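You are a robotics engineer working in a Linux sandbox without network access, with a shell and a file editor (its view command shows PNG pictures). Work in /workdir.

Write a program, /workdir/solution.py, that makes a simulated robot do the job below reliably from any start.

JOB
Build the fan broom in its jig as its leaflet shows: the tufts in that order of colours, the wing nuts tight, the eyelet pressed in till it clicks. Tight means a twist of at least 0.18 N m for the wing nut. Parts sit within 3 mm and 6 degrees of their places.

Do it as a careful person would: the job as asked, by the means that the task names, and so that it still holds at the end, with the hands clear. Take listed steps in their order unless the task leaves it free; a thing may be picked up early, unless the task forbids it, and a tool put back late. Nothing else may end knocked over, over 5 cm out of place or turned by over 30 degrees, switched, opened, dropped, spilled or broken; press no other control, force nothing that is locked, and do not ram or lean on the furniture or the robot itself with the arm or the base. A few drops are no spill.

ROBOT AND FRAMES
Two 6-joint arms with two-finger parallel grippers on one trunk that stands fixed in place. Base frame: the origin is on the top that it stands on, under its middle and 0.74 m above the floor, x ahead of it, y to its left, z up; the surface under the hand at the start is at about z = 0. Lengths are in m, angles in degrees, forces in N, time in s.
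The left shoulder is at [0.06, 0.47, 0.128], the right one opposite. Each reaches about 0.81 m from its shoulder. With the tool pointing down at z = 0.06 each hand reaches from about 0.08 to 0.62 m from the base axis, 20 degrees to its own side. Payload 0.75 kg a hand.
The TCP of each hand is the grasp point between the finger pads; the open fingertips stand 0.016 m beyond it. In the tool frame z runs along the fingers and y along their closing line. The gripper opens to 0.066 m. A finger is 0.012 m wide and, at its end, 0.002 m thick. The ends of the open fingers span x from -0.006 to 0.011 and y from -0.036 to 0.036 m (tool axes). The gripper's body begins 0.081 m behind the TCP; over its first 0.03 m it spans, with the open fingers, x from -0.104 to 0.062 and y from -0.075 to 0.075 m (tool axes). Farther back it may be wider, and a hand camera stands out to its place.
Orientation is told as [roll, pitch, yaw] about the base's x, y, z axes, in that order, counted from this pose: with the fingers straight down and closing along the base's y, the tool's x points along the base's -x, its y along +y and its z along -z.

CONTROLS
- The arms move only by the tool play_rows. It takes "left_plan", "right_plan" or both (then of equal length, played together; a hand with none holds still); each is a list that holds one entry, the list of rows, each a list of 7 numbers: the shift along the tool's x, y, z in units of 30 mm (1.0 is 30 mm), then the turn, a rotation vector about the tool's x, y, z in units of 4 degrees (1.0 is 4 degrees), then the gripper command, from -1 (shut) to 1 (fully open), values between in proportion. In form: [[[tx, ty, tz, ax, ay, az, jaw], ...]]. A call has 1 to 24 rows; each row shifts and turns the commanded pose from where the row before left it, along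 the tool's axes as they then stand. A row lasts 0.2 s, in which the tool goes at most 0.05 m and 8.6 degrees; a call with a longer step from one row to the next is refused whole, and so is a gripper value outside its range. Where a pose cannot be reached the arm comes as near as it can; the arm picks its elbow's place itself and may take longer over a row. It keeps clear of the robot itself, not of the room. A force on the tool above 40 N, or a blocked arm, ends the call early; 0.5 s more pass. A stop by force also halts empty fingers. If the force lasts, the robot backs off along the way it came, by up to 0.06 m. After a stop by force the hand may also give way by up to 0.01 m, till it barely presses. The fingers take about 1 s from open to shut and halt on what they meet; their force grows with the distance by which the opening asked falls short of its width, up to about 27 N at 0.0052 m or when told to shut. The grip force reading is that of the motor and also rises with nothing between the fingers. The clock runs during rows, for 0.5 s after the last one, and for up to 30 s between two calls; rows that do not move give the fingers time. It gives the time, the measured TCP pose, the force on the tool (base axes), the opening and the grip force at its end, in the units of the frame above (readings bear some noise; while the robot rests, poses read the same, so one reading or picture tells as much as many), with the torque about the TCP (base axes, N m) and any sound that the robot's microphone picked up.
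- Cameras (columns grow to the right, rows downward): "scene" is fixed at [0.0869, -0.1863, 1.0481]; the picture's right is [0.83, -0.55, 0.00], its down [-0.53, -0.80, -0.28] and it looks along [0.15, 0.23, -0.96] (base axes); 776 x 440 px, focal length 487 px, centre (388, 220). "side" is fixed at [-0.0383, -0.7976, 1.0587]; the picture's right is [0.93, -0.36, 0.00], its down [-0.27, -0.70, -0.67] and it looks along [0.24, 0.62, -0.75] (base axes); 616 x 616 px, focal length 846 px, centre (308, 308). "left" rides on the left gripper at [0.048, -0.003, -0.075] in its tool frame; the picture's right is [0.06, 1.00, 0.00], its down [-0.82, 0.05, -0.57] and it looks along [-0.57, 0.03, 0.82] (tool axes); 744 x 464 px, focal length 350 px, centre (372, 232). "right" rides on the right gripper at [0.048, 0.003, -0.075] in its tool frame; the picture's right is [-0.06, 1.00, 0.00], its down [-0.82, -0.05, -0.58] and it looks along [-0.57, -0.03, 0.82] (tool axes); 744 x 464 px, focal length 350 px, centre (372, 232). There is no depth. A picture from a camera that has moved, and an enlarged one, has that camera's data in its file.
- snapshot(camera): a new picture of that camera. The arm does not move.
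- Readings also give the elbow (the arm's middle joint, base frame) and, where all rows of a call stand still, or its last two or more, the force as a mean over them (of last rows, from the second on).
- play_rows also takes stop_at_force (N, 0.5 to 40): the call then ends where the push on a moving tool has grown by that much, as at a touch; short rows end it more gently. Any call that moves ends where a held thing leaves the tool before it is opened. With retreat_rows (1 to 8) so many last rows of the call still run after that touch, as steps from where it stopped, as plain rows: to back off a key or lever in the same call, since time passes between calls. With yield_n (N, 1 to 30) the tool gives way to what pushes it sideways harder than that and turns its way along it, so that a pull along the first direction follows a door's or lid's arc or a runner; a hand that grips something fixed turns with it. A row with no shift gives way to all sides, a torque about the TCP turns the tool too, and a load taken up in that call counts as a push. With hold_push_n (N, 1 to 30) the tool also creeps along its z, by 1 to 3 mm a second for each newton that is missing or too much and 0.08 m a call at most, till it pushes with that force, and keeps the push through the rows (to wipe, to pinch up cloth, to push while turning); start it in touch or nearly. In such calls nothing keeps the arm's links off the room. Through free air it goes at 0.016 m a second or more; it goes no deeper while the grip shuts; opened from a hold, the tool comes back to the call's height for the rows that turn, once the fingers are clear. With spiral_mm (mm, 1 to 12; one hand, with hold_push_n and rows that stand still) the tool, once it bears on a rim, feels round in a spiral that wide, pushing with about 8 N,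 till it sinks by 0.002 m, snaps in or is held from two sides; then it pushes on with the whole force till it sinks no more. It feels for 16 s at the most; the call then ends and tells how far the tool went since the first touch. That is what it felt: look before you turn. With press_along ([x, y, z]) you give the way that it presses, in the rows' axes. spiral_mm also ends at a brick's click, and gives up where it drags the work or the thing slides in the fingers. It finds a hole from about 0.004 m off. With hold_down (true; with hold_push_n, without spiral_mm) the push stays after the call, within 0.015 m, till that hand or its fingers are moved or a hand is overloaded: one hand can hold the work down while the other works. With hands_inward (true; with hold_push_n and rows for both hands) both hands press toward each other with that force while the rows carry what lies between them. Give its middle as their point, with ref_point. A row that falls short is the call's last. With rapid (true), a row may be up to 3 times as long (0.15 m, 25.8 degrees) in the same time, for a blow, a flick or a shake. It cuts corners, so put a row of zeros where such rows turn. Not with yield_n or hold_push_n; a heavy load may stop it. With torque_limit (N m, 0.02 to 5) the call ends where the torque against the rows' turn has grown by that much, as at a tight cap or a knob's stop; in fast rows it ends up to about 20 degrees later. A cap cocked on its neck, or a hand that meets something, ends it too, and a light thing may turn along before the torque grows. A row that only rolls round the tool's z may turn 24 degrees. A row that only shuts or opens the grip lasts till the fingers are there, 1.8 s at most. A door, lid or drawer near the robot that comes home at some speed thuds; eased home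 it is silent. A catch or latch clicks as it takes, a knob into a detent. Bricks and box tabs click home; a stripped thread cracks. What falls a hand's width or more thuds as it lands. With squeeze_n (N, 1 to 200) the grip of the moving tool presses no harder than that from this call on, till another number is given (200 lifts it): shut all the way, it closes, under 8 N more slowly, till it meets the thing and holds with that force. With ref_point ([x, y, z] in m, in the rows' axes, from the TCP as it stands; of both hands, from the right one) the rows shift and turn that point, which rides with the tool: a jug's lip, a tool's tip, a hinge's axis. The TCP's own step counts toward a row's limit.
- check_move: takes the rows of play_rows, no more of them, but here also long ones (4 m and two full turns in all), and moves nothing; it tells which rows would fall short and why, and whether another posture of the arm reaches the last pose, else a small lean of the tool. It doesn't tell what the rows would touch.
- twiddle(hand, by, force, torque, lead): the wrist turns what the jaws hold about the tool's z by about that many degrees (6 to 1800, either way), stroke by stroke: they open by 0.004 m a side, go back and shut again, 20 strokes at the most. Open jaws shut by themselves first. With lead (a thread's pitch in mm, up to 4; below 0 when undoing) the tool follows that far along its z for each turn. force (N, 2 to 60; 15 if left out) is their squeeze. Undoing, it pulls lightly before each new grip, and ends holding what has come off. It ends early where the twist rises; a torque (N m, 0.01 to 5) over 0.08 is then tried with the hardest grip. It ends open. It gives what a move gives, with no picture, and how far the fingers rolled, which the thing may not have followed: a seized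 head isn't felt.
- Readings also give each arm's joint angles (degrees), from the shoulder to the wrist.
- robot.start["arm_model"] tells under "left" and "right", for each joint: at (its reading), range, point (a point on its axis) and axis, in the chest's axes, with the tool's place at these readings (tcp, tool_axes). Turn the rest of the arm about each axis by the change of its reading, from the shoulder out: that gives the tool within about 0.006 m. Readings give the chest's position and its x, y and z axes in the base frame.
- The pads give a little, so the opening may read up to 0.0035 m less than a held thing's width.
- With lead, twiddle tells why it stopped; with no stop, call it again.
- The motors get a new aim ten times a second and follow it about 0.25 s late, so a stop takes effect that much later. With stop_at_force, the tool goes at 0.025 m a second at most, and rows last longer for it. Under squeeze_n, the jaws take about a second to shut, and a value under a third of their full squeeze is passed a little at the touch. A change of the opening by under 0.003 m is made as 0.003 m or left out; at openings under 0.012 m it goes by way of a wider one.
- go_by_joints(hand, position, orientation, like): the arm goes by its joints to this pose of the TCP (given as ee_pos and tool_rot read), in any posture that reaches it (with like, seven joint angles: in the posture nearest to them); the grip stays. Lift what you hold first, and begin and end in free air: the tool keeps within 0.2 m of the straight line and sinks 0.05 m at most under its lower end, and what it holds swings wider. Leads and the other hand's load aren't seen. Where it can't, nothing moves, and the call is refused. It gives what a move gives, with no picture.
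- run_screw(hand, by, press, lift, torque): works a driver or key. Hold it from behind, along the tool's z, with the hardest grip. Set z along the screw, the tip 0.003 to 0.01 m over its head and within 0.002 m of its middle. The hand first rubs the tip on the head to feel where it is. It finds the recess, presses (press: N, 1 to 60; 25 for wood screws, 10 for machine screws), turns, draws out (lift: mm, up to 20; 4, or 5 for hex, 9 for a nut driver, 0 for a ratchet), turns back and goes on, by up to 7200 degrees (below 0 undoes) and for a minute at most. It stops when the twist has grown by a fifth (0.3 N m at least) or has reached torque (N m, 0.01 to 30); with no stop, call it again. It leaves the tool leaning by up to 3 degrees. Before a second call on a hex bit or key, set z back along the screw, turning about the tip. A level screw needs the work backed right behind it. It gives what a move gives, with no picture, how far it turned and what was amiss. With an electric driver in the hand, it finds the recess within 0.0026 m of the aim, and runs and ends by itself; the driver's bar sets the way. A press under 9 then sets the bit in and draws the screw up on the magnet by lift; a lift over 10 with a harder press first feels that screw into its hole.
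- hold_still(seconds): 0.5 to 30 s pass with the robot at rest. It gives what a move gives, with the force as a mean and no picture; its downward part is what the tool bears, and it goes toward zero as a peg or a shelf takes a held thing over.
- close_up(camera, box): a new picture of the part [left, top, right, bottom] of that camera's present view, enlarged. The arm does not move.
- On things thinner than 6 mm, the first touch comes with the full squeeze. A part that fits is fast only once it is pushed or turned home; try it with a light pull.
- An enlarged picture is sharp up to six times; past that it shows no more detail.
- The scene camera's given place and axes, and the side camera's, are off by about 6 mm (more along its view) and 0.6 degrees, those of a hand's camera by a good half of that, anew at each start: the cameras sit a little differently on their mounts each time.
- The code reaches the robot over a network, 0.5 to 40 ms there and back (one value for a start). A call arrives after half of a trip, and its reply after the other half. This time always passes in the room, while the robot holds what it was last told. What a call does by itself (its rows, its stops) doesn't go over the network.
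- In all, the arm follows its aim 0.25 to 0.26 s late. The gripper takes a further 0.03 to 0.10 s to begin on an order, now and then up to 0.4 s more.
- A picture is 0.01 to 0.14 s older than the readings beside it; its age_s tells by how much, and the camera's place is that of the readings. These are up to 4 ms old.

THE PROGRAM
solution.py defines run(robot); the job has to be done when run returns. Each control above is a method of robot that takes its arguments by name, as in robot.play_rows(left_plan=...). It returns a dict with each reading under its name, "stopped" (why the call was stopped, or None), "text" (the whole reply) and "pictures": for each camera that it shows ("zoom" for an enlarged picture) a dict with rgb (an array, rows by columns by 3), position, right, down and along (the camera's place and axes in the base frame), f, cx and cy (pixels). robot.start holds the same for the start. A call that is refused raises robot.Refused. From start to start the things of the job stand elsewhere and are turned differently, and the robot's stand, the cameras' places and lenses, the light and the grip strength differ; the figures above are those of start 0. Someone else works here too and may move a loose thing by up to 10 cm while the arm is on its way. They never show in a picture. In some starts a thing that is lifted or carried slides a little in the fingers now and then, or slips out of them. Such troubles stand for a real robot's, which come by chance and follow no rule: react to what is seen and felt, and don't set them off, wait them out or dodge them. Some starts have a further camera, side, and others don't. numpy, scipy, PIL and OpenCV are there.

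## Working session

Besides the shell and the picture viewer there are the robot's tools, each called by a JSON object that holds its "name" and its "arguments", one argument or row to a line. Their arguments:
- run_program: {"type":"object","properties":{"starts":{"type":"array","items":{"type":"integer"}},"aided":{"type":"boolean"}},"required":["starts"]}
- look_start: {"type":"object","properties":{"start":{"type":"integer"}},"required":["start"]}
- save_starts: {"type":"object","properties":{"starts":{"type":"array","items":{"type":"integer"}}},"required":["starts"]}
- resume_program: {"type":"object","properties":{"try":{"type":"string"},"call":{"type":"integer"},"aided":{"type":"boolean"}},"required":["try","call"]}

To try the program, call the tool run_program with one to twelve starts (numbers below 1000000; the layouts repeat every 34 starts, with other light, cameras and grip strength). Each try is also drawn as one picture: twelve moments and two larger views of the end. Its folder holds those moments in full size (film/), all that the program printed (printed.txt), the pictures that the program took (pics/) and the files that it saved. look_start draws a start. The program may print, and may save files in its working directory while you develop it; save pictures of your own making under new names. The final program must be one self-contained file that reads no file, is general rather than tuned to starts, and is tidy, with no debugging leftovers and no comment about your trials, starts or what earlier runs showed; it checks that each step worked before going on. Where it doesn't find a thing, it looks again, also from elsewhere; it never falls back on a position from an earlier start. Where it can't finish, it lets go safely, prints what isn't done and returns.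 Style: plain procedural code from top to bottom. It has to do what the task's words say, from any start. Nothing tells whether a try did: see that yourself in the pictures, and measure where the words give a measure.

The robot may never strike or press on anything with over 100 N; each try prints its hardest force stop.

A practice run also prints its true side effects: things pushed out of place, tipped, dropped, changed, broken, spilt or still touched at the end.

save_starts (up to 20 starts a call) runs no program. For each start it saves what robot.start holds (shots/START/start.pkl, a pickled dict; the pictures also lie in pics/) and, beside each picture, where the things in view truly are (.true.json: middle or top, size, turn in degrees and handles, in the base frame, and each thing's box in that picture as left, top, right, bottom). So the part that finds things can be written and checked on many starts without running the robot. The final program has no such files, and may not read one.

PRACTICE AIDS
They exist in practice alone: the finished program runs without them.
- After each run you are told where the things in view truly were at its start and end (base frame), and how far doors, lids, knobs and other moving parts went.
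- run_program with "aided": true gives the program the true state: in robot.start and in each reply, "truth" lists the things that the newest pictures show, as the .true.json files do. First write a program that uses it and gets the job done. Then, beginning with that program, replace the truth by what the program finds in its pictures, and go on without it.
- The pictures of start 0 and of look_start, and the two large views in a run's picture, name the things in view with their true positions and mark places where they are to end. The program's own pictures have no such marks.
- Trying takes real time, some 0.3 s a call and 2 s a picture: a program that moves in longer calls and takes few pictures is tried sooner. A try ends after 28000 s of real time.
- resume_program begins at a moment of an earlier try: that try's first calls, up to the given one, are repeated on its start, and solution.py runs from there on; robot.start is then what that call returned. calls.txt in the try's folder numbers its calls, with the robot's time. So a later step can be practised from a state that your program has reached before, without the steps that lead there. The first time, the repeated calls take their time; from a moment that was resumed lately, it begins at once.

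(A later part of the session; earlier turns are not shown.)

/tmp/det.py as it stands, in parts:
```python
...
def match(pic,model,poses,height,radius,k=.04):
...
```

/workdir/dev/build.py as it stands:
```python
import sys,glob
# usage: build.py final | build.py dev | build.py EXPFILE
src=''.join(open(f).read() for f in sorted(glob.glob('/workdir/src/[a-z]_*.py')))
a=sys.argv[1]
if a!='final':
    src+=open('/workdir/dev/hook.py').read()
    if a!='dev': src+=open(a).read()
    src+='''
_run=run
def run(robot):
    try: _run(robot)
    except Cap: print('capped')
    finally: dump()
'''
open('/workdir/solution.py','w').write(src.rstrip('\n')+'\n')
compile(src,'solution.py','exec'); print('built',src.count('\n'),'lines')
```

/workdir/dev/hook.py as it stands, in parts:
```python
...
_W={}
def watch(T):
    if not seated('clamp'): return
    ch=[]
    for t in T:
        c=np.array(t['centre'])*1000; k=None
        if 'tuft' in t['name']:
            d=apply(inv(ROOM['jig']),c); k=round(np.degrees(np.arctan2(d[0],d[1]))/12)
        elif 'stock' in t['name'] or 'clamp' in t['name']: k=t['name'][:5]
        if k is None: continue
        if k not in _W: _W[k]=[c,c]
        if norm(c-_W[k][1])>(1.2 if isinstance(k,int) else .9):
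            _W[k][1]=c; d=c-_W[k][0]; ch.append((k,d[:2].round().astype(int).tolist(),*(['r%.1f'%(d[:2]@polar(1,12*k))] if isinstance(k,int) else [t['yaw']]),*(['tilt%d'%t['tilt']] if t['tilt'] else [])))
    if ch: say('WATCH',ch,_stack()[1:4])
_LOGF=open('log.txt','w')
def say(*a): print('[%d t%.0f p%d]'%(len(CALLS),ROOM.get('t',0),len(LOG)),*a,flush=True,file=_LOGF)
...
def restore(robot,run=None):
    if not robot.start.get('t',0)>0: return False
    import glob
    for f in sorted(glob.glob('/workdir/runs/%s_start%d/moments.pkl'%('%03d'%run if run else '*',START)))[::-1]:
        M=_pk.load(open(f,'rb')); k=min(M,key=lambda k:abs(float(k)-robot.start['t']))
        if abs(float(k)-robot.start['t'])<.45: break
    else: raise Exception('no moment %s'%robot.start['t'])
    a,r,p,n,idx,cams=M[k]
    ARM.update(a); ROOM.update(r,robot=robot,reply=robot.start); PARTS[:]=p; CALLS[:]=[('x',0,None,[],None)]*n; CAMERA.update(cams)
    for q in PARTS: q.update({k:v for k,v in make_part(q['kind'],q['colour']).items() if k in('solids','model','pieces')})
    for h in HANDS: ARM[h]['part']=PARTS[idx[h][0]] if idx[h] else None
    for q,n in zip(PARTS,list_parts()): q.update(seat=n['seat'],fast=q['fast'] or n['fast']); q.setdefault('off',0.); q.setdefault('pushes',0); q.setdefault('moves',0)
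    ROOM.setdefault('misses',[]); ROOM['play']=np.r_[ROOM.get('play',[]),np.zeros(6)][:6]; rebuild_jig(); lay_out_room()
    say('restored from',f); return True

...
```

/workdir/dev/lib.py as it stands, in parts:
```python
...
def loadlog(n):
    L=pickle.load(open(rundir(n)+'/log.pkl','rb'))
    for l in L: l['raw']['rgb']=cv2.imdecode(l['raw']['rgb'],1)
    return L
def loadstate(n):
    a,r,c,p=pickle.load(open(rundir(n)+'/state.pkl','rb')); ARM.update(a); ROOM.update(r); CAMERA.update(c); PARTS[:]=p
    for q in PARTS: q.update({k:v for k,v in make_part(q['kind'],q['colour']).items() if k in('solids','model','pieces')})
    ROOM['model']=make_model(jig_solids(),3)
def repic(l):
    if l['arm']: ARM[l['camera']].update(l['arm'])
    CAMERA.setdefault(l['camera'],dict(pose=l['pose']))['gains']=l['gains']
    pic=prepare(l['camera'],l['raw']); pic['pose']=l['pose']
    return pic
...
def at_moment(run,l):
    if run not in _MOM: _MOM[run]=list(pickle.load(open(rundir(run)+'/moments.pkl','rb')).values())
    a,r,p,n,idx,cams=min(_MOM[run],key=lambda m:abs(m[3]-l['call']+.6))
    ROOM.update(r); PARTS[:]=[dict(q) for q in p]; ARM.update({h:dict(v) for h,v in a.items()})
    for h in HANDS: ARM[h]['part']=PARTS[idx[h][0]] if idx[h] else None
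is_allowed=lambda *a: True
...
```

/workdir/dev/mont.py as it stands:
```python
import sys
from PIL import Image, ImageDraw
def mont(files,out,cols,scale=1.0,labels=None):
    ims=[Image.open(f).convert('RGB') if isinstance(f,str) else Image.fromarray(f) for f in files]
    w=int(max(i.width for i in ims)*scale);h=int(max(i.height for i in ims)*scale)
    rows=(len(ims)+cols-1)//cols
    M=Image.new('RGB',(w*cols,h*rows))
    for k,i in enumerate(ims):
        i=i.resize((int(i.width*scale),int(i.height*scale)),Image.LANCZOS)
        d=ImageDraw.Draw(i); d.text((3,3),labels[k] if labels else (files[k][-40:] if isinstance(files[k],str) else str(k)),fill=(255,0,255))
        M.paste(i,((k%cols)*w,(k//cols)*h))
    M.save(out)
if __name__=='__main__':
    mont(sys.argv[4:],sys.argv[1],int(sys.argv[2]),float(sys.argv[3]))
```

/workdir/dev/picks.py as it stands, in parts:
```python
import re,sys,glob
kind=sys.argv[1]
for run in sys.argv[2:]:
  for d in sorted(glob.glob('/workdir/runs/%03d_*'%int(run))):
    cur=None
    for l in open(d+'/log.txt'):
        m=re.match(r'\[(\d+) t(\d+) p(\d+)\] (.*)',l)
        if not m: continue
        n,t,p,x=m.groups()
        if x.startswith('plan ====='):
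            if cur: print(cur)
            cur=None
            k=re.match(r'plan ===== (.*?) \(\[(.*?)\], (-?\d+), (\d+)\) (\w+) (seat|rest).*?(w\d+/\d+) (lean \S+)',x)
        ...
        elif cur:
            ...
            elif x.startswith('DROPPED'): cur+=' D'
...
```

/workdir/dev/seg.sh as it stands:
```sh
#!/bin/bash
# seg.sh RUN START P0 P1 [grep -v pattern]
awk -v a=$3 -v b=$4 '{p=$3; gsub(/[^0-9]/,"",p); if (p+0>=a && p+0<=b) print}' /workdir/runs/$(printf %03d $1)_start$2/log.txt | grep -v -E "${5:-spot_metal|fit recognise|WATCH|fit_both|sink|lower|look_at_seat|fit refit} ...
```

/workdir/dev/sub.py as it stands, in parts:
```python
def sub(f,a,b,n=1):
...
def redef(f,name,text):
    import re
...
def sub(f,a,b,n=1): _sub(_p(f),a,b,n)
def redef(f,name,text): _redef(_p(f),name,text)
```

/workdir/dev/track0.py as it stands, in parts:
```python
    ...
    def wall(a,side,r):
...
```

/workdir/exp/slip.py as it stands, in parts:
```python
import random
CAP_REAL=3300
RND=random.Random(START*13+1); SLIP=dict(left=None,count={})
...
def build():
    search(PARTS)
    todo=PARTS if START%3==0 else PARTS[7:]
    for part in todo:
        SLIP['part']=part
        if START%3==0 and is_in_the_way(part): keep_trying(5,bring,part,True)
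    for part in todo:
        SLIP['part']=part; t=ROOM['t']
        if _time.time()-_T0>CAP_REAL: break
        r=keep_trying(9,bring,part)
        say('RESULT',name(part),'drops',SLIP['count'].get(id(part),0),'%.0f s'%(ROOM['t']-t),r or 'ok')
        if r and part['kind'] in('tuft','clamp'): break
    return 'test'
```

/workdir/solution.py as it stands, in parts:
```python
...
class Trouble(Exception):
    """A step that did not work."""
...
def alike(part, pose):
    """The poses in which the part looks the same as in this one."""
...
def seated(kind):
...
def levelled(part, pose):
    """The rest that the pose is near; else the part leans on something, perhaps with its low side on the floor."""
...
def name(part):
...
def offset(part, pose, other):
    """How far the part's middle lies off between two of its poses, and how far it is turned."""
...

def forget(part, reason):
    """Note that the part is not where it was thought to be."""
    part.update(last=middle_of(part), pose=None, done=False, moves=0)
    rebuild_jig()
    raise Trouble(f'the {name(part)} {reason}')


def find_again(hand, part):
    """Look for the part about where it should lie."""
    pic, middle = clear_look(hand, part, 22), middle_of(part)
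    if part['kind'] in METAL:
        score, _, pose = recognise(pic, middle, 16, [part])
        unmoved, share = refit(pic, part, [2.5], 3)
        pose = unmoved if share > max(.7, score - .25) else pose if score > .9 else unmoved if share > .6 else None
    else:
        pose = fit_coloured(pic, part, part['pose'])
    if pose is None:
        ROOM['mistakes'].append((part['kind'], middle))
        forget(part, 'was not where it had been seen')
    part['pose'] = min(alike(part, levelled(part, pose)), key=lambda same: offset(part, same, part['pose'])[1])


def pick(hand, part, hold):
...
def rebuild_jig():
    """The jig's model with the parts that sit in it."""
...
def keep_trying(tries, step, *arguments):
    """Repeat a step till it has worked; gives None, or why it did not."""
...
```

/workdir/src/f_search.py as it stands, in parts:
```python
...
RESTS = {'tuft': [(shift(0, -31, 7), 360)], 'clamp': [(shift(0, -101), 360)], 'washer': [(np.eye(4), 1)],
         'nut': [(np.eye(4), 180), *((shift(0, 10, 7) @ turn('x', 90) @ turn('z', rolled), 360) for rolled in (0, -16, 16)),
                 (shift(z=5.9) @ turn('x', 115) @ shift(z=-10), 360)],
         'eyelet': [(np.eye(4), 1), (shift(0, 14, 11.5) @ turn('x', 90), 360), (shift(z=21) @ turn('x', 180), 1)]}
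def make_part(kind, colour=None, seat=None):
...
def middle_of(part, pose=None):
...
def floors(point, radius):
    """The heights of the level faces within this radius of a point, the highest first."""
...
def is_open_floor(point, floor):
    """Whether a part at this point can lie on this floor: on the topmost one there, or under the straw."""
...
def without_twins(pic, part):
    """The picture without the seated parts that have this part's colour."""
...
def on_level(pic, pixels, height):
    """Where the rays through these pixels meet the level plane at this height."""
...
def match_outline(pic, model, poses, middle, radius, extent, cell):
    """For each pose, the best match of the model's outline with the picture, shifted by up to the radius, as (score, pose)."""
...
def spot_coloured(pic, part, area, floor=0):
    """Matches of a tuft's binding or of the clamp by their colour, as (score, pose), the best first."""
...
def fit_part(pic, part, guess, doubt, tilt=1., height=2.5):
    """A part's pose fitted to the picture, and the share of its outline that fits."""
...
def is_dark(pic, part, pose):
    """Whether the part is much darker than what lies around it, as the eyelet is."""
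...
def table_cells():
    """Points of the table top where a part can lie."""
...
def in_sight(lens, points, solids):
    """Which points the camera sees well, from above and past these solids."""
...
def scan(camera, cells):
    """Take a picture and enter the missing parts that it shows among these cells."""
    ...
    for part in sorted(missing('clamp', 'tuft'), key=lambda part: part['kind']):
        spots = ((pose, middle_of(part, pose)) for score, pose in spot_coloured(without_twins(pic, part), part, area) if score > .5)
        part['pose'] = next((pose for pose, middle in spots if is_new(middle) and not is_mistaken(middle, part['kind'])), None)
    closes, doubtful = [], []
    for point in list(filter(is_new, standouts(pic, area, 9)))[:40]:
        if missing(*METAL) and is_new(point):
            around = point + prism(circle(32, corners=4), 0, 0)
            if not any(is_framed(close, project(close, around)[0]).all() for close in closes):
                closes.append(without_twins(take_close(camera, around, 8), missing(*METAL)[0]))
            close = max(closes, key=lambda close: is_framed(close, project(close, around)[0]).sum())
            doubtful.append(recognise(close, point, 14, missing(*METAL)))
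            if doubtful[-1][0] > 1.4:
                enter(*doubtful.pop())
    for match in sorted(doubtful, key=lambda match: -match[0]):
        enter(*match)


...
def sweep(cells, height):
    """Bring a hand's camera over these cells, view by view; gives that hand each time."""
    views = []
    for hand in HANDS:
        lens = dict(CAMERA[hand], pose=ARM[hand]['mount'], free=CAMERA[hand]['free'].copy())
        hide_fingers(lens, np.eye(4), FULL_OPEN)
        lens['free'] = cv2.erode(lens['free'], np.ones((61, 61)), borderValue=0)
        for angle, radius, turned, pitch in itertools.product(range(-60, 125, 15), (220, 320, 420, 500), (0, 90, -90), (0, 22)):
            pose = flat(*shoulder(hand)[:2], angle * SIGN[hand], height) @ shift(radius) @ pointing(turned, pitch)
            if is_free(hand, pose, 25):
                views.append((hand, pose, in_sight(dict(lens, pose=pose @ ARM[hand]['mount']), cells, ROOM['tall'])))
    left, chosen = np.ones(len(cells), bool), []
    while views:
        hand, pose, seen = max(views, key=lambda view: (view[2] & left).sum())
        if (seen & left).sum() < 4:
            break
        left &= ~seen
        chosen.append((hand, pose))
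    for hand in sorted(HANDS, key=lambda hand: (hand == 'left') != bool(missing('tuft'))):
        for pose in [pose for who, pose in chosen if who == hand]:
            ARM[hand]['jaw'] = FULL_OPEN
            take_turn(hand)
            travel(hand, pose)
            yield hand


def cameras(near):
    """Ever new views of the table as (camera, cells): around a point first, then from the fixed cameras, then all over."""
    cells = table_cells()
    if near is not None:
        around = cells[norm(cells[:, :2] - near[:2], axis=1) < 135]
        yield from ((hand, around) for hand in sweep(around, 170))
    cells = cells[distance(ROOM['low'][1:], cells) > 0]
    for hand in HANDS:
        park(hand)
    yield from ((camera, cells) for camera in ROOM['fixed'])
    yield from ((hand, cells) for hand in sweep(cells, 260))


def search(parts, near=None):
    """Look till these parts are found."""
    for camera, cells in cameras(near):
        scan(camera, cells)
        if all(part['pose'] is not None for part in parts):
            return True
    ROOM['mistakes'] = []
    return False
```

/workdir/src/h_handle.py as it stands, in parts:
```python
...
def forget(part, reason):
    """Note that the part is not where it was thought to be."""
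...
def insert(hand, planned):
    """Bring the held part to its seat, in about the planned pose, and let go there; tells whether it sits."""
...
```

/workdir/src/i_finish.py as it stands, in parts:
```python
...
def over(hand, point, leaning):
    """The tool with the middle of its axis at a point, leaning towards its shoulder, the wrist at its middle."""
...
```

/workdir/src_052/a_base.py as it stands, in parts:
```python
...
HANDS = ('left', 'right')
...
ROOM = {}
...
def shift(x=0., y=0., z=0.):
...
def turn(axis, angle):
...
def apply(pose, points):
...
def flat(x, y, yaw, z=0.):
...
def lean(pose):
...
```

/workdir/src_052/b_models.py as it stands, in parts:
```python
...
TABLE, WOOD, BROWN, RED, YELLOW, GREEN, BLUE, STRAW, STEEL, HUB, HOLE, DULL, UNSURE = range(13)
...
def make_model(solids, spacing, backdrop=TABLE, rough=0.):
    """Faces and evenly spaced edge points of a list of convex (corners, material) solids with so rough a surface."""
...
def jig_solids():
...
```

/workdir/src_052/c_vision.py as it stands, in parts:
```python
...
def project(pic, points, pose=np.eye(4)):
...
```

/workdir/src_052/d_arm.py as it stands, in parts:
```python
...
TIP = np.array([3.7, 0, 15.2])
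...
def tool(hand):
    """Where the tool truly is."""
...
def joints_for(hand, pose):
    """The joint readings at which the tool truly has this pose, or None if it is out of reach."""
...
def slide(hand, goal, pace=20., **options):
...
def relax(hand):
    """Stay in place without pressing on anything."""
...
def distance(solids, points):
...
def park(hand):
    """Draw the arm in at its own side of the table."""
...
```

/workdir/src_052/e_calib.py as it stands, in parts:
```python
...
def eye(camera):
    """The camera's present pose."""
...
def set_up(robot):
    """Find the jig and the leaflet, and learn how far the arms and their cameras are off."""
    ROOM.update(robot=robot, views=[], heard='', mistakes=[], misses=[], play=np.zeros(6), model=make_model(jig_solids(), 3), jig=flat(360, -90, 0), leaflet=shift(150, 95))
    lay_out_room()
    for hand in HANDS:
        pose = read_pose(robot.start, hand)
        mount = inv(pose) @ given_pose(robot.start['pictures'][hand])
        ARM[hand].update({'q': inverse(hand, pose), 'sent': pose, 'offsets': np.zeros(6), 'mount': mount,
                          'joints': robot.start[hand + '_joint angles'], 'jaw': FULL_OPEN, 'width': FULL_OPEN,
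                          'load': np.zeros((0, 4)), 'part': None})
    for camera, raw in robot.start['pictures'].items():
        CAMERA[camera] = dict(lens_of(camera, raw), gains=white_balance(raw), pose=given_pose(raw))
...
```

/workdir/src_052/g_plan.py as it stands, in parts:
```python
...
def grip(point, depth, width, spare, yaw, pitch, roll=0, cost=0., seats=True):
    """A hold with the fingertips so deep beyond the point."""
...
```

```bash
cd /workdir; W=170 dev/seg.sh 55 148 88 95 'spot_metal|bring|sink|scan|WATCH' | tail -22; cd dev;  COLS=4 S=.47 python3 show.py 55 148 90 91 93 94
```

```text
[325 p90] recognise washer 1.43 [387. -11. 9.]
[325 p90] search True [('washer', ([385, -30, 34], 2, 0))]
[333 p92] fit_both [385. -30. 34.] -> [384. -32. 31.] 0.49
[333 p92] fit_both [379. -22. 1.] -> [384. -32. 31.] 0.50
[333 p92] fit_both [379. -26. 13.] -> [384. -32. 31.] 0.50
[333 p92] fit_both [382. -29. 24.] -> [383. -30. 27.] 0.33
[333 p92] fit_both [385. -33. 35.] -> [384. -32. 31.] 0.53
[333 p92] fit_both [388. -37. 46.] -> [384. -32. 31.] 0.52
[333 p92] fit_both [394. -39. 1.] -> [390. -36. 15.] 0.24
[333 p92] fit_both [391. -36. 13.] -> [387. -34. 26.] 0.46
[333 p92] fit_both [387. -34. 24.] -> [387. -34. 26.] 0.35
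[333 p92] fit_both [383. -31. 35.] -> [384. -32. 31.] 0.53
[333 p92] fit_both [379. -28. 46.] -> [384. -32. 31.] 0.52
[333 p92] inspect ([384, -32, 34], -2, 0) [0. 0. 1.] [('err', [1, -4, 3], -63.0, 0)] cpu 3.4
[333 p92] plan ===== washer ([384, -32, 34], -2, 0) right seat w22/34 lean 24,24 cost 0
[337 p93] recognise washer 1.43 [384. -32. 34.]
[337 p93] fit refit washer 0.71 67 [ 0.3 -0.8 -3.5 1.2 -0.3 0.3]
[337 p93] find_again ([384, -33, 34], -180, 0)
[340 p94] fit refit washer 0.93 162 [ 0. 0.3 -1.4 -0.4 -0.1 -0.7]
[340 p94] fit refit washer 0.89 156 [ 0.1 0.3 -1.4 -0.2 0. -0.7]
[349 p95] held ['pick'] [-1.2 -0.7 4.9] 0.91/1 [('err', [2, -5, 1], 'tilt 4/5')]
[349 p95] pick True width 24.1
```

View /workdir/viz/show.png

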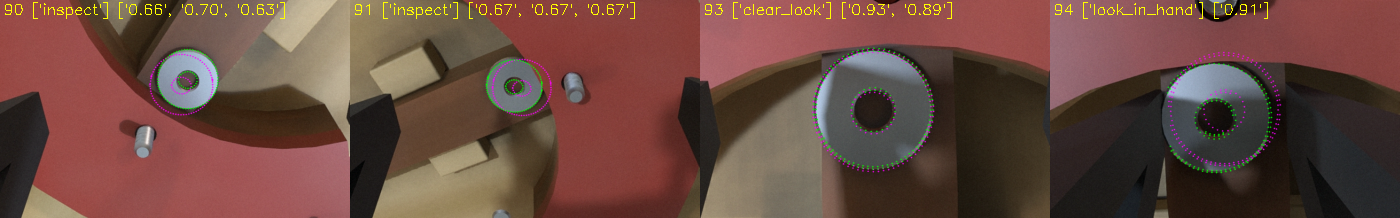

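```bash
cd /workdir; for k in nut tuft clamp eyelet washer; do python3 dev/picks.py $k 52 55 49 48; done | python3 -c "
import sys,re,collections,numpy as np
D=collections.defaultdict(list)
for l in sys.stdin:
    m=re.search(r' w(\d+)/\d+ .* w (\d+\.\d)',l)
    if m: D[int(m.group(1))].append(float(m.group(2)))
for k,v in sorted(D.items()): v=sorted(v); print(k,len(v),v[:3],np.median(v),v[-6:])
"; cat dev/sub.py; cp -r src src_055
```

```text
10 22 [8.0, 8.2, 8.3] 8.45 [8.9, 9.0, 9.0, 9.0, 9.2, 9.2]
13 276 [12.7, 12.7, 12.7] 12.9 [13.2, 13.2, 13.4, 13.5, 13.5, 13.9]
14 88 [12.7, 12.7, 12.7] 12.8 [13.0, 13.0, 13.0, 13.0, 13.0, 13.0]
22 167 [18.9, 19.1, 19.1] 20.0 [20.9, 20.9, 20.9, 20.9, 21.0, 24.1]
23 26 [20.2, 20.3, 20.3] 20.8 [21.6, 21.6, 21.6, 21.6, 21.6, 21.8]
36 96 [33.3, 33.5, 33.6] 34.5 [34.6, 34.7, 34.7, 34.7, 34.7, 35.6]
56 63 [55.2, 55.2, 55.2] 55.4 [55.6, 55.6, 55.6, 55.7, 55.7, 55.7]
def sub(f,a,b,n=1):
    f='/workdir/'+f; s=open(f).read(); assert s.count(a)>=1,(f,a); open(f,'w').write(s.replace(a,b) if n==0 else s.replace(a,b,n))
def redef(f,name,text):
    import re
    f='/workdir/'+f; s=open(f).read(); m=re.search(r'^def %s\(.*?(?=^\S|\Z)'%name,s,re.S|re.M); assert m,name
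    body=m.group(0); tail=body[len(body.rstrip('\n')):]
    open(f,'w').write(s[:m.start()]+(text.strip('\n')+tail if text.strip() else '')+s[m.end():])
_sub,_redef=sub,redef
def _p(f): return f if '/' in f else 'src/%s.py'%f
def sub(f,a,b,n=1): _sub(_p(f),a,b,n)
def redef(f,name,text): _redef(_p(f),name,text)
```

```bash
cd /workdir; cat > /tmp/e1.py <<'E'
import sys; sys.path.insert(0,'/workdir/dev')
from sub import sub, redef
redef('d_arm','touch_down','''
def touch_down(hand, goal):
    """Go down to a pose and a little beyond it, till something stops the fingers."""
    before = np.inf
    for depth in (1, 3, 5, 7):
        slide(hand, shift(z=-depth) @ goal)
        height = apply(tool(hand), TIP)[2]
        if before - height < 1:
            break
        before = height
''')
sub('h_handle','''        touch_down(hand, goal)
    relax(hand)
''','''        touch_down(hand, goal)
    else:
        relax(hand)
''')
sub('h_handle',"< hold['width'] + 3\n","< hold['width'] + 1\n")
sub('h_handle',"""    elif share < .4:
        forget(part, 'was gone""","""    elif share < .25:
        forget(part, 'was gone""")
sub('g_plan',"""    'eyelet': [grip((0, 0, 17), 3, 23, spare, 90, pitch, cost=6 - spare, seats=abs(pitch) < 45)
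""","""    'eyelet': [grip((0, 0, 14 if 115 < pitch < 245 else 17), 3, 23, spare, 90, pitch, cost=6 - spare, seats=abs(pitch) < 45)
""")
sub('f_search',"""         'eyelet': [(np.eye(4), 1), (shift(0, 14, 11.5) @ turn('x', 90), 360), (shift(z=21) @ turn('x', 180), 1)]}
""","""         'eyelet': [(np.eye(4), 1), (shift(0, 14, 11.5) @ turn('x', 90), 360), (shift(z=21) @ turn('x', 180), 1),
                    (shift(z=11.2) @ turn('x', 67) @ shift(z=-14), 360)]}
# The ways a washer can lean on a wall.
LEANS = [(shift(z=11 * np.sin(np.radians(angle))) @ turn('x', angle), 360) for angle in (28, 52)]
""")
redef('f_search','spot_metal','''
def spot_metal(pic, part, point, radius, rests, levels=()):
    """The best match of a metal part near this point in each rest, on its floor or at these levels, as (score, pose)."""
    for floor, (rest, span) in itertools.product(levels or floors(point, radius + 12), rests):
        middle = on_level(pic, project(pic, point[None])[0], floor + 8)[0]
        poses = (flat(*middle[:2], yaw, floor) @ rest for yaw in range(0, span, 10))
        matches = match_outline(pic, part['model'], poses, middle, radius, 28, .5 if pic['camera'] in HANDS else 1)
        yield max((match for match in matches if levels or is_open_floor(middle_of(part, match[1]), floor)),
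                  key=lambda match: match[0], default=(0., None))
''')
sub('f_search',"spot_metal(pic, part, middle, radius, [floor])","spot_metal(pic, part, middle, radius, RESTS[part['kind']], [floor])")
redef('f_search','recognise','''
def fit_metal(pic, part, point, radius, rests, tilt):
    """The fits of a metal part near this point in about these rests, as (score, kind, pose)."""
    matches = list(spot_metal(pic, part, point, radius, rests))
    top = max(score for score, _ in matches)
    for score, pose in matches:
        if score > max(.3, top - .15) and is_dark(pic, part, pose) == (part['kind'] == 'eyelet'):
            pose, share = fit_part(pic, part, pose, 2, tilt)
            yield top + share - .15 * (part['kind'] == 'washer'), part['kind'], pose


def recognise(pic, point, radius, parts):
    """Which of these metal parts is near this point, as (score, kind, pose); a score under 1 means none."""
    kinds, fits = {part['kind']: part for part in parts}, [(0., None, None)]
    for kind, part in kinds.items():
        fits += fit_metal(pic, part, point, radius, RESTS[kind], 1)
    if 'washer' in kinds and max(fit[0] for fit in fits) < 1.05 and distance(ROOM['fittings'], point[None])[0] < 25:
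        fits += fit_metal(pic, kinds['washer'], point, radius, LEANS, 8)
    return max(fits, key=lambda fit: fit[0])
''')
E
python3 /tmp/e1.py; cd dev; cat > /tmp/s.py <<'E'
p=make_part('eyelet'); print([round(apply(r,p['model']['corners'])[:,2].min(),2) for r,_ in RESTS['eyelet']],[round(apply(turn('x',a)@shift(z=-14),p['model']['corners'])[:,2].min(),2) for a in (60,65,67,70)])
for st,idx,pt in ((145,(118,121,123,132),(451,-163,9)),(146,(108,110,128),(523,-211,9)),(141,(182,188,192,193),(478,-112,9)),(156,(170,193),(297,-104,9))):
    run=(55,st); loadstate(run); L=loadlog(run)
    for i in idx:
        at_moment(run,L[i]); pic=repic(L[i]); w=make_part('washer'); t=time.time(); s,k,pose=recognise(without_twins(pic,w),np.array(pt,float),14,[w])
        print(st,i,'%.2f'%s,None if pose is None else (middle_of(w,pose).round(),round(lean(pose))),'%.1fs'%(time.time()-t),[ (np.round(np.array(t['centre'])*1000),t['tilt']) for t in L[i]['truth'] if 'washer' in t['name'] and norm(np.array(t['centre'])*1000-pt)<25])
E
./py < /tmp/s.py
```

```text
[np.float64(0.0), np.float64(0.0), np.float64(0.0), np.float64(0.03)] [np.float64(-11.49), np.float64(-11.06), np.float64(-11.17), np.float64(-11.32)]
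145 118 1.23 (array([ 433., -154.,   21.]), 47) 1.0s [(array([ 449., -163.,    7.]), 143)]
145 121 1.22 (array([ 445., -163.,   11.]), 41) 1.1s [(array([ 449., -163.,    7.]), 143)]
145 123 1.03 (array([ 442., -163.,   20.]), 40) 1.2s [(array([ 449., -163.,    7.]), 143)]
145 132 1.41 (array([ 445., -163.,    9.]), 41) 1.5s [(array([ 449., -163.,    7.]), 143)]
146 108 1.30 (array([ 517., -202.,   21.]), 45) 1.1s [(array([ 524., -212.,    7.]), 34)]
146 110 1.25 (array([ 519., -213.,   21.]), 51) 1.0s [(array([ 524., -212.,    7.]), 34)]
146 128 1.45 (array([ 513., -209.,   21.]), 40) 1.1s [(array([ 524., -212.,    7.]), 34)]
141 182 1.44 (array([ 477., -111.,    7.]), 43) 2.9s [(array([ 479., -106.,    8.]), 38)]
141 188 1.47 (array([ 477., -112.,    9.]), 43) 2.9s [(array([ 479., -106.,    8.]), 38)]
141 192 0.93 (array([ 480., -112.,    5.]), 36) 2.2s [(array([ 479., -106.,    8.]), 38)]
141 193 1.06 (array([ 480., -112.,    4.]), 37) 2.3s [(array([ 479., -106.,    8.]), 38)]
156 170 0.83 (array([ 291., -101.,   13.]), 0) 4.5s [(array([ 296., -102.,   13.]), 0)]
156 193 1.77 (array([292., -99.,  13.]), 0) 0.1s [(array([ 296., -102.,   13.]), 0)]
```

```bash
cd /workdir; cat > /tmp/e2.py <<'E'
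import sys; sys.path.insert(0,'/workdir/dev')
from sub import sub, redef
sub('f_search',"for angle in (28, 52)]","for angle in (24, 40)]")
sub('f_search',"""        fits += fit_metal(pic, kinds['washer'], point, radius, LEANS, 8)
""","""        fits += (fit for fit in fit_metal(pic, kinds['washer'], point, radius, LEANS, 8)
                 if distance(ROOM['fittings'], apply(fit[2], [(0, 11, 0)]))[0] < 5)
""")
sub('f_search','''    """Bring a hand's camera over these cells, view by view; gives that hand each time."""
    views = []
''','''    """Bring a hand's camera over these cells, view by view, from other sides than in a search that failed; gives that hand each time."""
    views, turns = [], ((0, 90, -90), (90,), (-90,), (0,))[ROOM['failed searches'] % 4]
''')
sub('f_search',"(220, 320, 420, 500), (0, 90, -90), (0, 22))","(220, 320, 420, 500), turns, (0, 22))")
sub('f_search',"""        hand, pose, seen = max(views, key=lambda view: (view[2] & left).sum())
        if (seen & left).sum() < 4:
            break
        left &= ~seen
        chosen.append((hand, pose))
""","""        hand, pose, seen = views.pop(np.argmax([(view[2] & left).sum() for view in views]))
        if (seen & left).sum() < 4:
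            break
        if is_allowed(hand, joints_for(hand, pose)):
            left &= ~seen
            chosen.append((hand, pose))
""")
redef('f_search','cameras','''
def cameras(near):
    """Ever new views as (camera, cells): around where a part was lost, if one was, then from the fixed cameras, then all over."""
    cells = table_cells()
    if near is None:
        cells = cells[distance(ROOM['low'][1:], cells) > 0]
    else:
        yield from ((hand, cells) for hand in sweep(cells[norm(cells[:, :2] - near[:2], axis=1) < 135], 170))
    for hand in HANDS:
        park(hand)
    yield from ((camera, cells) for camera in ROOM['fixed'])
    yield from ((hand, cells) for hand in sweep(cells, 260))
''')
redef('f_search','search','''
def search(parts, near=None):
    """Look till these parts are found; tells whether they are."""
    for camera, cells in cameras(near) if ROOM['failed searches'] < 5 else ():
        scan(camera, cells)
        if all(part['pose'] is not None for part in parts):
            ROOM['failed searches'] = 0
            return True
    ROOM['failed searches'] += 1
    ROOM['mistakes'] = []
    return False
''')
sub('e_calib',"""    ROOM.update(robot=robot, views=[], heard='', mistakes=[], misses=[], play=np.zeros(6), model=make_model(jig_solids(), 3), jig=flat(360, -90, 0), leaflet=shift(150, 95))
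""","""    ROOM.update({'robot': robot, 'views': [], 'heard': '', 'mistakes': [], 'misses': [], 'failed searches': 0,
                 'model': make_model(jig_solids(), 3), 'play': np.zeros(6), 'jig': flat(360, -90, 0), 'leaflet': shift(150, 95)})
""")
sub('dev/hook.py',"ROOM.setdefault('misses',[]);","ROOM.setdefault('misses',[]); ROOM.setdefault('failed searches',0);")
E
python3 /tmp/e2.py; echo "ROOM.setdefault('failed searches',0)" >> dev/lib.py; cd dev; ./py < /tmp/s.py | cut -c1-60; cat > /tmp/s2.py <<'E'
for st,idx,kind,col in ((138,(37,38,39,40,41,42,43),'tuft',BLUE),(140,(162,163,164,165,166),'clamp',None)):
    run=(55,st); loadstate(run); L=loadlog(run)
    for i in idx:
        at_moment(run,L[i]); pic=repic(L[i]); w=make_part(kind,col); cells=table_cells(); sh=in_sight(pic,cells,ROOM['tall']); area=np.c_[cells[sh,:2].min(0)-15,cells[sh,:2].max(0)+15].ravel()
        print(st,i,L[i]['camera'],[[('%.2f'%s,middle_of(w,p).round().astype(int).tolist()) for s,p in spot_coloured(pic,w,area,fl)] for fl in (0,30)])
E
./py < /tmp/s2.py
```

```text
[np.float64(0.0), np.float64(0.0), np.float64(0.0), np.float
145 118 0.99 (array([ 444., -163.,    8.]), 46) 1.2s [(array
145 121 1.31 (array([ 446., -163.,   10.]), 41) 1.3s [(array
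145 123 1.08 (array([ 446., -163.,    9.]), 44) 1.0s [(array
145 132 1.47 (array([ 446., -163.,    8.]), 41) 0.9s [(array
146 108 0.18 (array([ 519., -207.,   11.]), 0) 0.7s [(array(
146 110 0.71 (array([ 520., -210.,   10.]), 0) 0.9s [(array(
146 128 1.01 (array([ 512., -209.,   13.]), 0) 0.8s [(array(
141 182 1.46 (array([ 478., -111.,    6.]), 40) 3.0s [(array
141 188 0.00 None 2.6s [(array([ 479., -106.,    8.]), 38)]
141 192 1.15 (array([ 480., -112.,    6.]), 43) 1.6s [(array
141 193 1.20 (array([ 479., -113.,    7.]), 43) 2.2s [(array
156 170 0.83 (array([ 291., -101.,   13.]), 0) 4.5s [(array(
156 193 1.77 (array([292., -99.,  13.]), 0) 0.1s [(array([ 2
138 37 left [[('0.82', [242, 71, 7])], [('0.74', [252, 88, 37])]]
138 38 right [[], []]
138 39 right [[], []]
138 40 scene [[], []]
138 41 side [[('0.46', [262, 106, 7])], [('0.44', [242, 78, 37])]]
138 42 left [[], []]
138 43 left [[('0.78', [259, 81, 7])], [('0.70', [242, 88, 37])]]
140 162 right [[('0.45', [364, -45, 4])], [('0.71', [364, -58, 34])]]
140 163 left [[('0.48', [321, -93, 4])], [('0.45', [324, -73, 34])]]
140 164 left [[], []]
140 165 scene [[('0.86', [364, -63, 4])], [('0.85', [364, -58, 34])]]
140 166 side [[], []]
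```

```bash
cd /workdir; cat > /tmp/e3.py <<'E'
import sys; sys.path.insert(0,'/workdir/dev')
from sub import sub, redef
sub('f_search',"def fit_metal(pic, part, point, radius, rests, tilt):","def fit_metal(pic, part, point, radius, rests, tilt=1., levels=()):")
sub('f_search',"matches = list(spot_metal(pic, part, point, radius, rests))","matches = list(spot_metal(pic, part, point, radius, rests, levels))")
sub('f_search',"RESTS[kind], 1)","RESTS[kind])")
sub('f_search',"LEANS, 8)","LEANS, 8, (0, 12))")
E
python3 /tmp/e3.py; cd dev;  ./py < /tmp/s.py | cut -c1-60; cat > /tmp/s3.py <<'E'
# false positives of all metal kinds in search close-ups
import re
sts=map(int,sys.argv[1:]); 
for st in sts:
    run=(55,st); loadstate(run); L=loadlog(run); n=0
    for i,l in enumerate(L):
        if 'scan' in l['stack'] and 'take_close' in l['stack'] and n<25 and i>60 and l['camera'] in HANDS:
            at_moment(run,l); pic=repic(l); w=make_part('washer'); pt=on_level(pic,np.array([pic['free'].shape[::-1]])/2,9)[0]
            if distance(ROOM['fittings'],pt[None])[0]>25: continue
            n+=1; s,k,pose=recognise(without_twins(pic,w),pt,14,[w])
            if s>.95:
                m=middle_of(w,pose); T=[(round(norm(np.array(t['centre'][:2])*1000-m[:2])),t['name'][-6:],t['tilt']) for t in l['truth']]
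                print(st,i,'%.2f'%s,m.round(),round(lean(pose)),min(T))
E
(./py 143 145 148 149 < /tmp/s3.py > /tmp/o1 &  ./py 152 154 156 146 < /tmp/s3.py > /tmp/o2; wait); cat /tmp/o1 /tmp/o2 | awk '{ if ($0 !~ /\([0-9], .washer/) print }'; cat /tmp/o1 /tmp/o2 | wc -l
```

```text
[np.float64(0.0), np.float64(0.0), np.float64(0.0), np.float
145 118 0.99 (array([ 444., -163.,    8.]), 46) 1.1s [(array
145 121 1.31 (array([ 446., -163.,   10.]), 41) 1.2s [(array
145 123 1.08 (array([ 446., -163.,    9.]), 44) 0.8s [(array
145 132 1.47 (array([ 446., -163.,    8.]), 41) 0.9s [(array
146 108 1.70 (array([ 518., -210.,    7.]), 34) 1.0s [(array
146 110 1.42 (array([ 520., -210.,    2.]), 36) 1.3s [(array
146 128 1.64 (array([ 518., -211.,    8.]), 39) 0.7s [(array
141 182 1.47 (array([ 477., -110.,    5.]), 38) 1.3s [(array
141 188 1.48 (array([ 477., -110.,    5.]), 39) 1.4s [(array
141 192 1.15 (array([ 480., -112.,    6.]), 43) 1.2s [(array
141 193 1.20 (array([ 479., -113.,    7.]), 43) 0.8s [(array
156 170 0.85 (array([ 298., -102.,    5.]), 5) 1.4s [(array(
156 193 1.77 (array([292., -99.,  13.]), 0) 0.1s [(array([ 2
156 143 1.39 [333. -54.  41.] 1 (2, 'mp bar', 0)
156 176 1.12 [356.  32.   8.] 39 (17, 'd tuft', 0)
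156 179 1.03 [302.  49.   9.] 43 (15, 'd tuft', 0)
25Traceback (most recent call last):
  File "/tmp/snip6604.py", line 15, in <module>
    print(st,i,'%.2f'%s,m.round(),round(lean(pose)),min(T))
                                                    ~~~^^^
ValueError: min() iterable argument is empty
```

```bash
cd /workdir; cat > /tmp/e4.py <<'E'
import sys; sys.path.insert(0,'/workdir/dev')
from sub import sub, redef
redef('h_handle','forget','''
def forget(part, reason):
    """Note that the part is not where it was thought to be; it is sought again where it was last seen for sure."""
    part.update(last=middle_of(part) if part['last'] is None else part['last'], pose=None, done=False, moves=0)
    rebuild_jig()
    raise Trouble(f'the {name(part)} {reason}')
''')
sub('h_handle',"""    part['pose'] = min(alike(part, levelled(part, pose)), key=lambda same: offset(part, same, part['pose'])[1])
""","""    part['pose'] = min(alike(part, levelled(part, pose)), key=lambda same: offset(part, same, part['pose'])[1])
    part['last'], ROOM['failed searches'] = None, 0
""")
sub('f_search',"""            ROOM['failed searches'] = 0
""","")
sub('exp/slip.py',"CAP_REAL=3300","CAP_REAL=2500")
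sub('exp/slip.py',"keep_trying(9,bring,part)","keep_trying(13,bring,part)")
sub('dev/hook.py',"    if not seated('clamp'): return\n","    if not seated('clamp') or not seated('tuft') and _W.get('n',0)>30: return\n")
sub('dev/hook.py',"    if ch: say('WATCH'","    if ch: _W['n']=_W.get('n',0)+1; say('WATCH'")
E
python3 /tmp/e4.py; python3 dev/build.py exp/slip.py; python3 -m pyflakes solution.py 2>/dev/null | head; python3 -c "import ast;ast.parse(open('solution.py').read())"
```

```text
built 2477 lines
```

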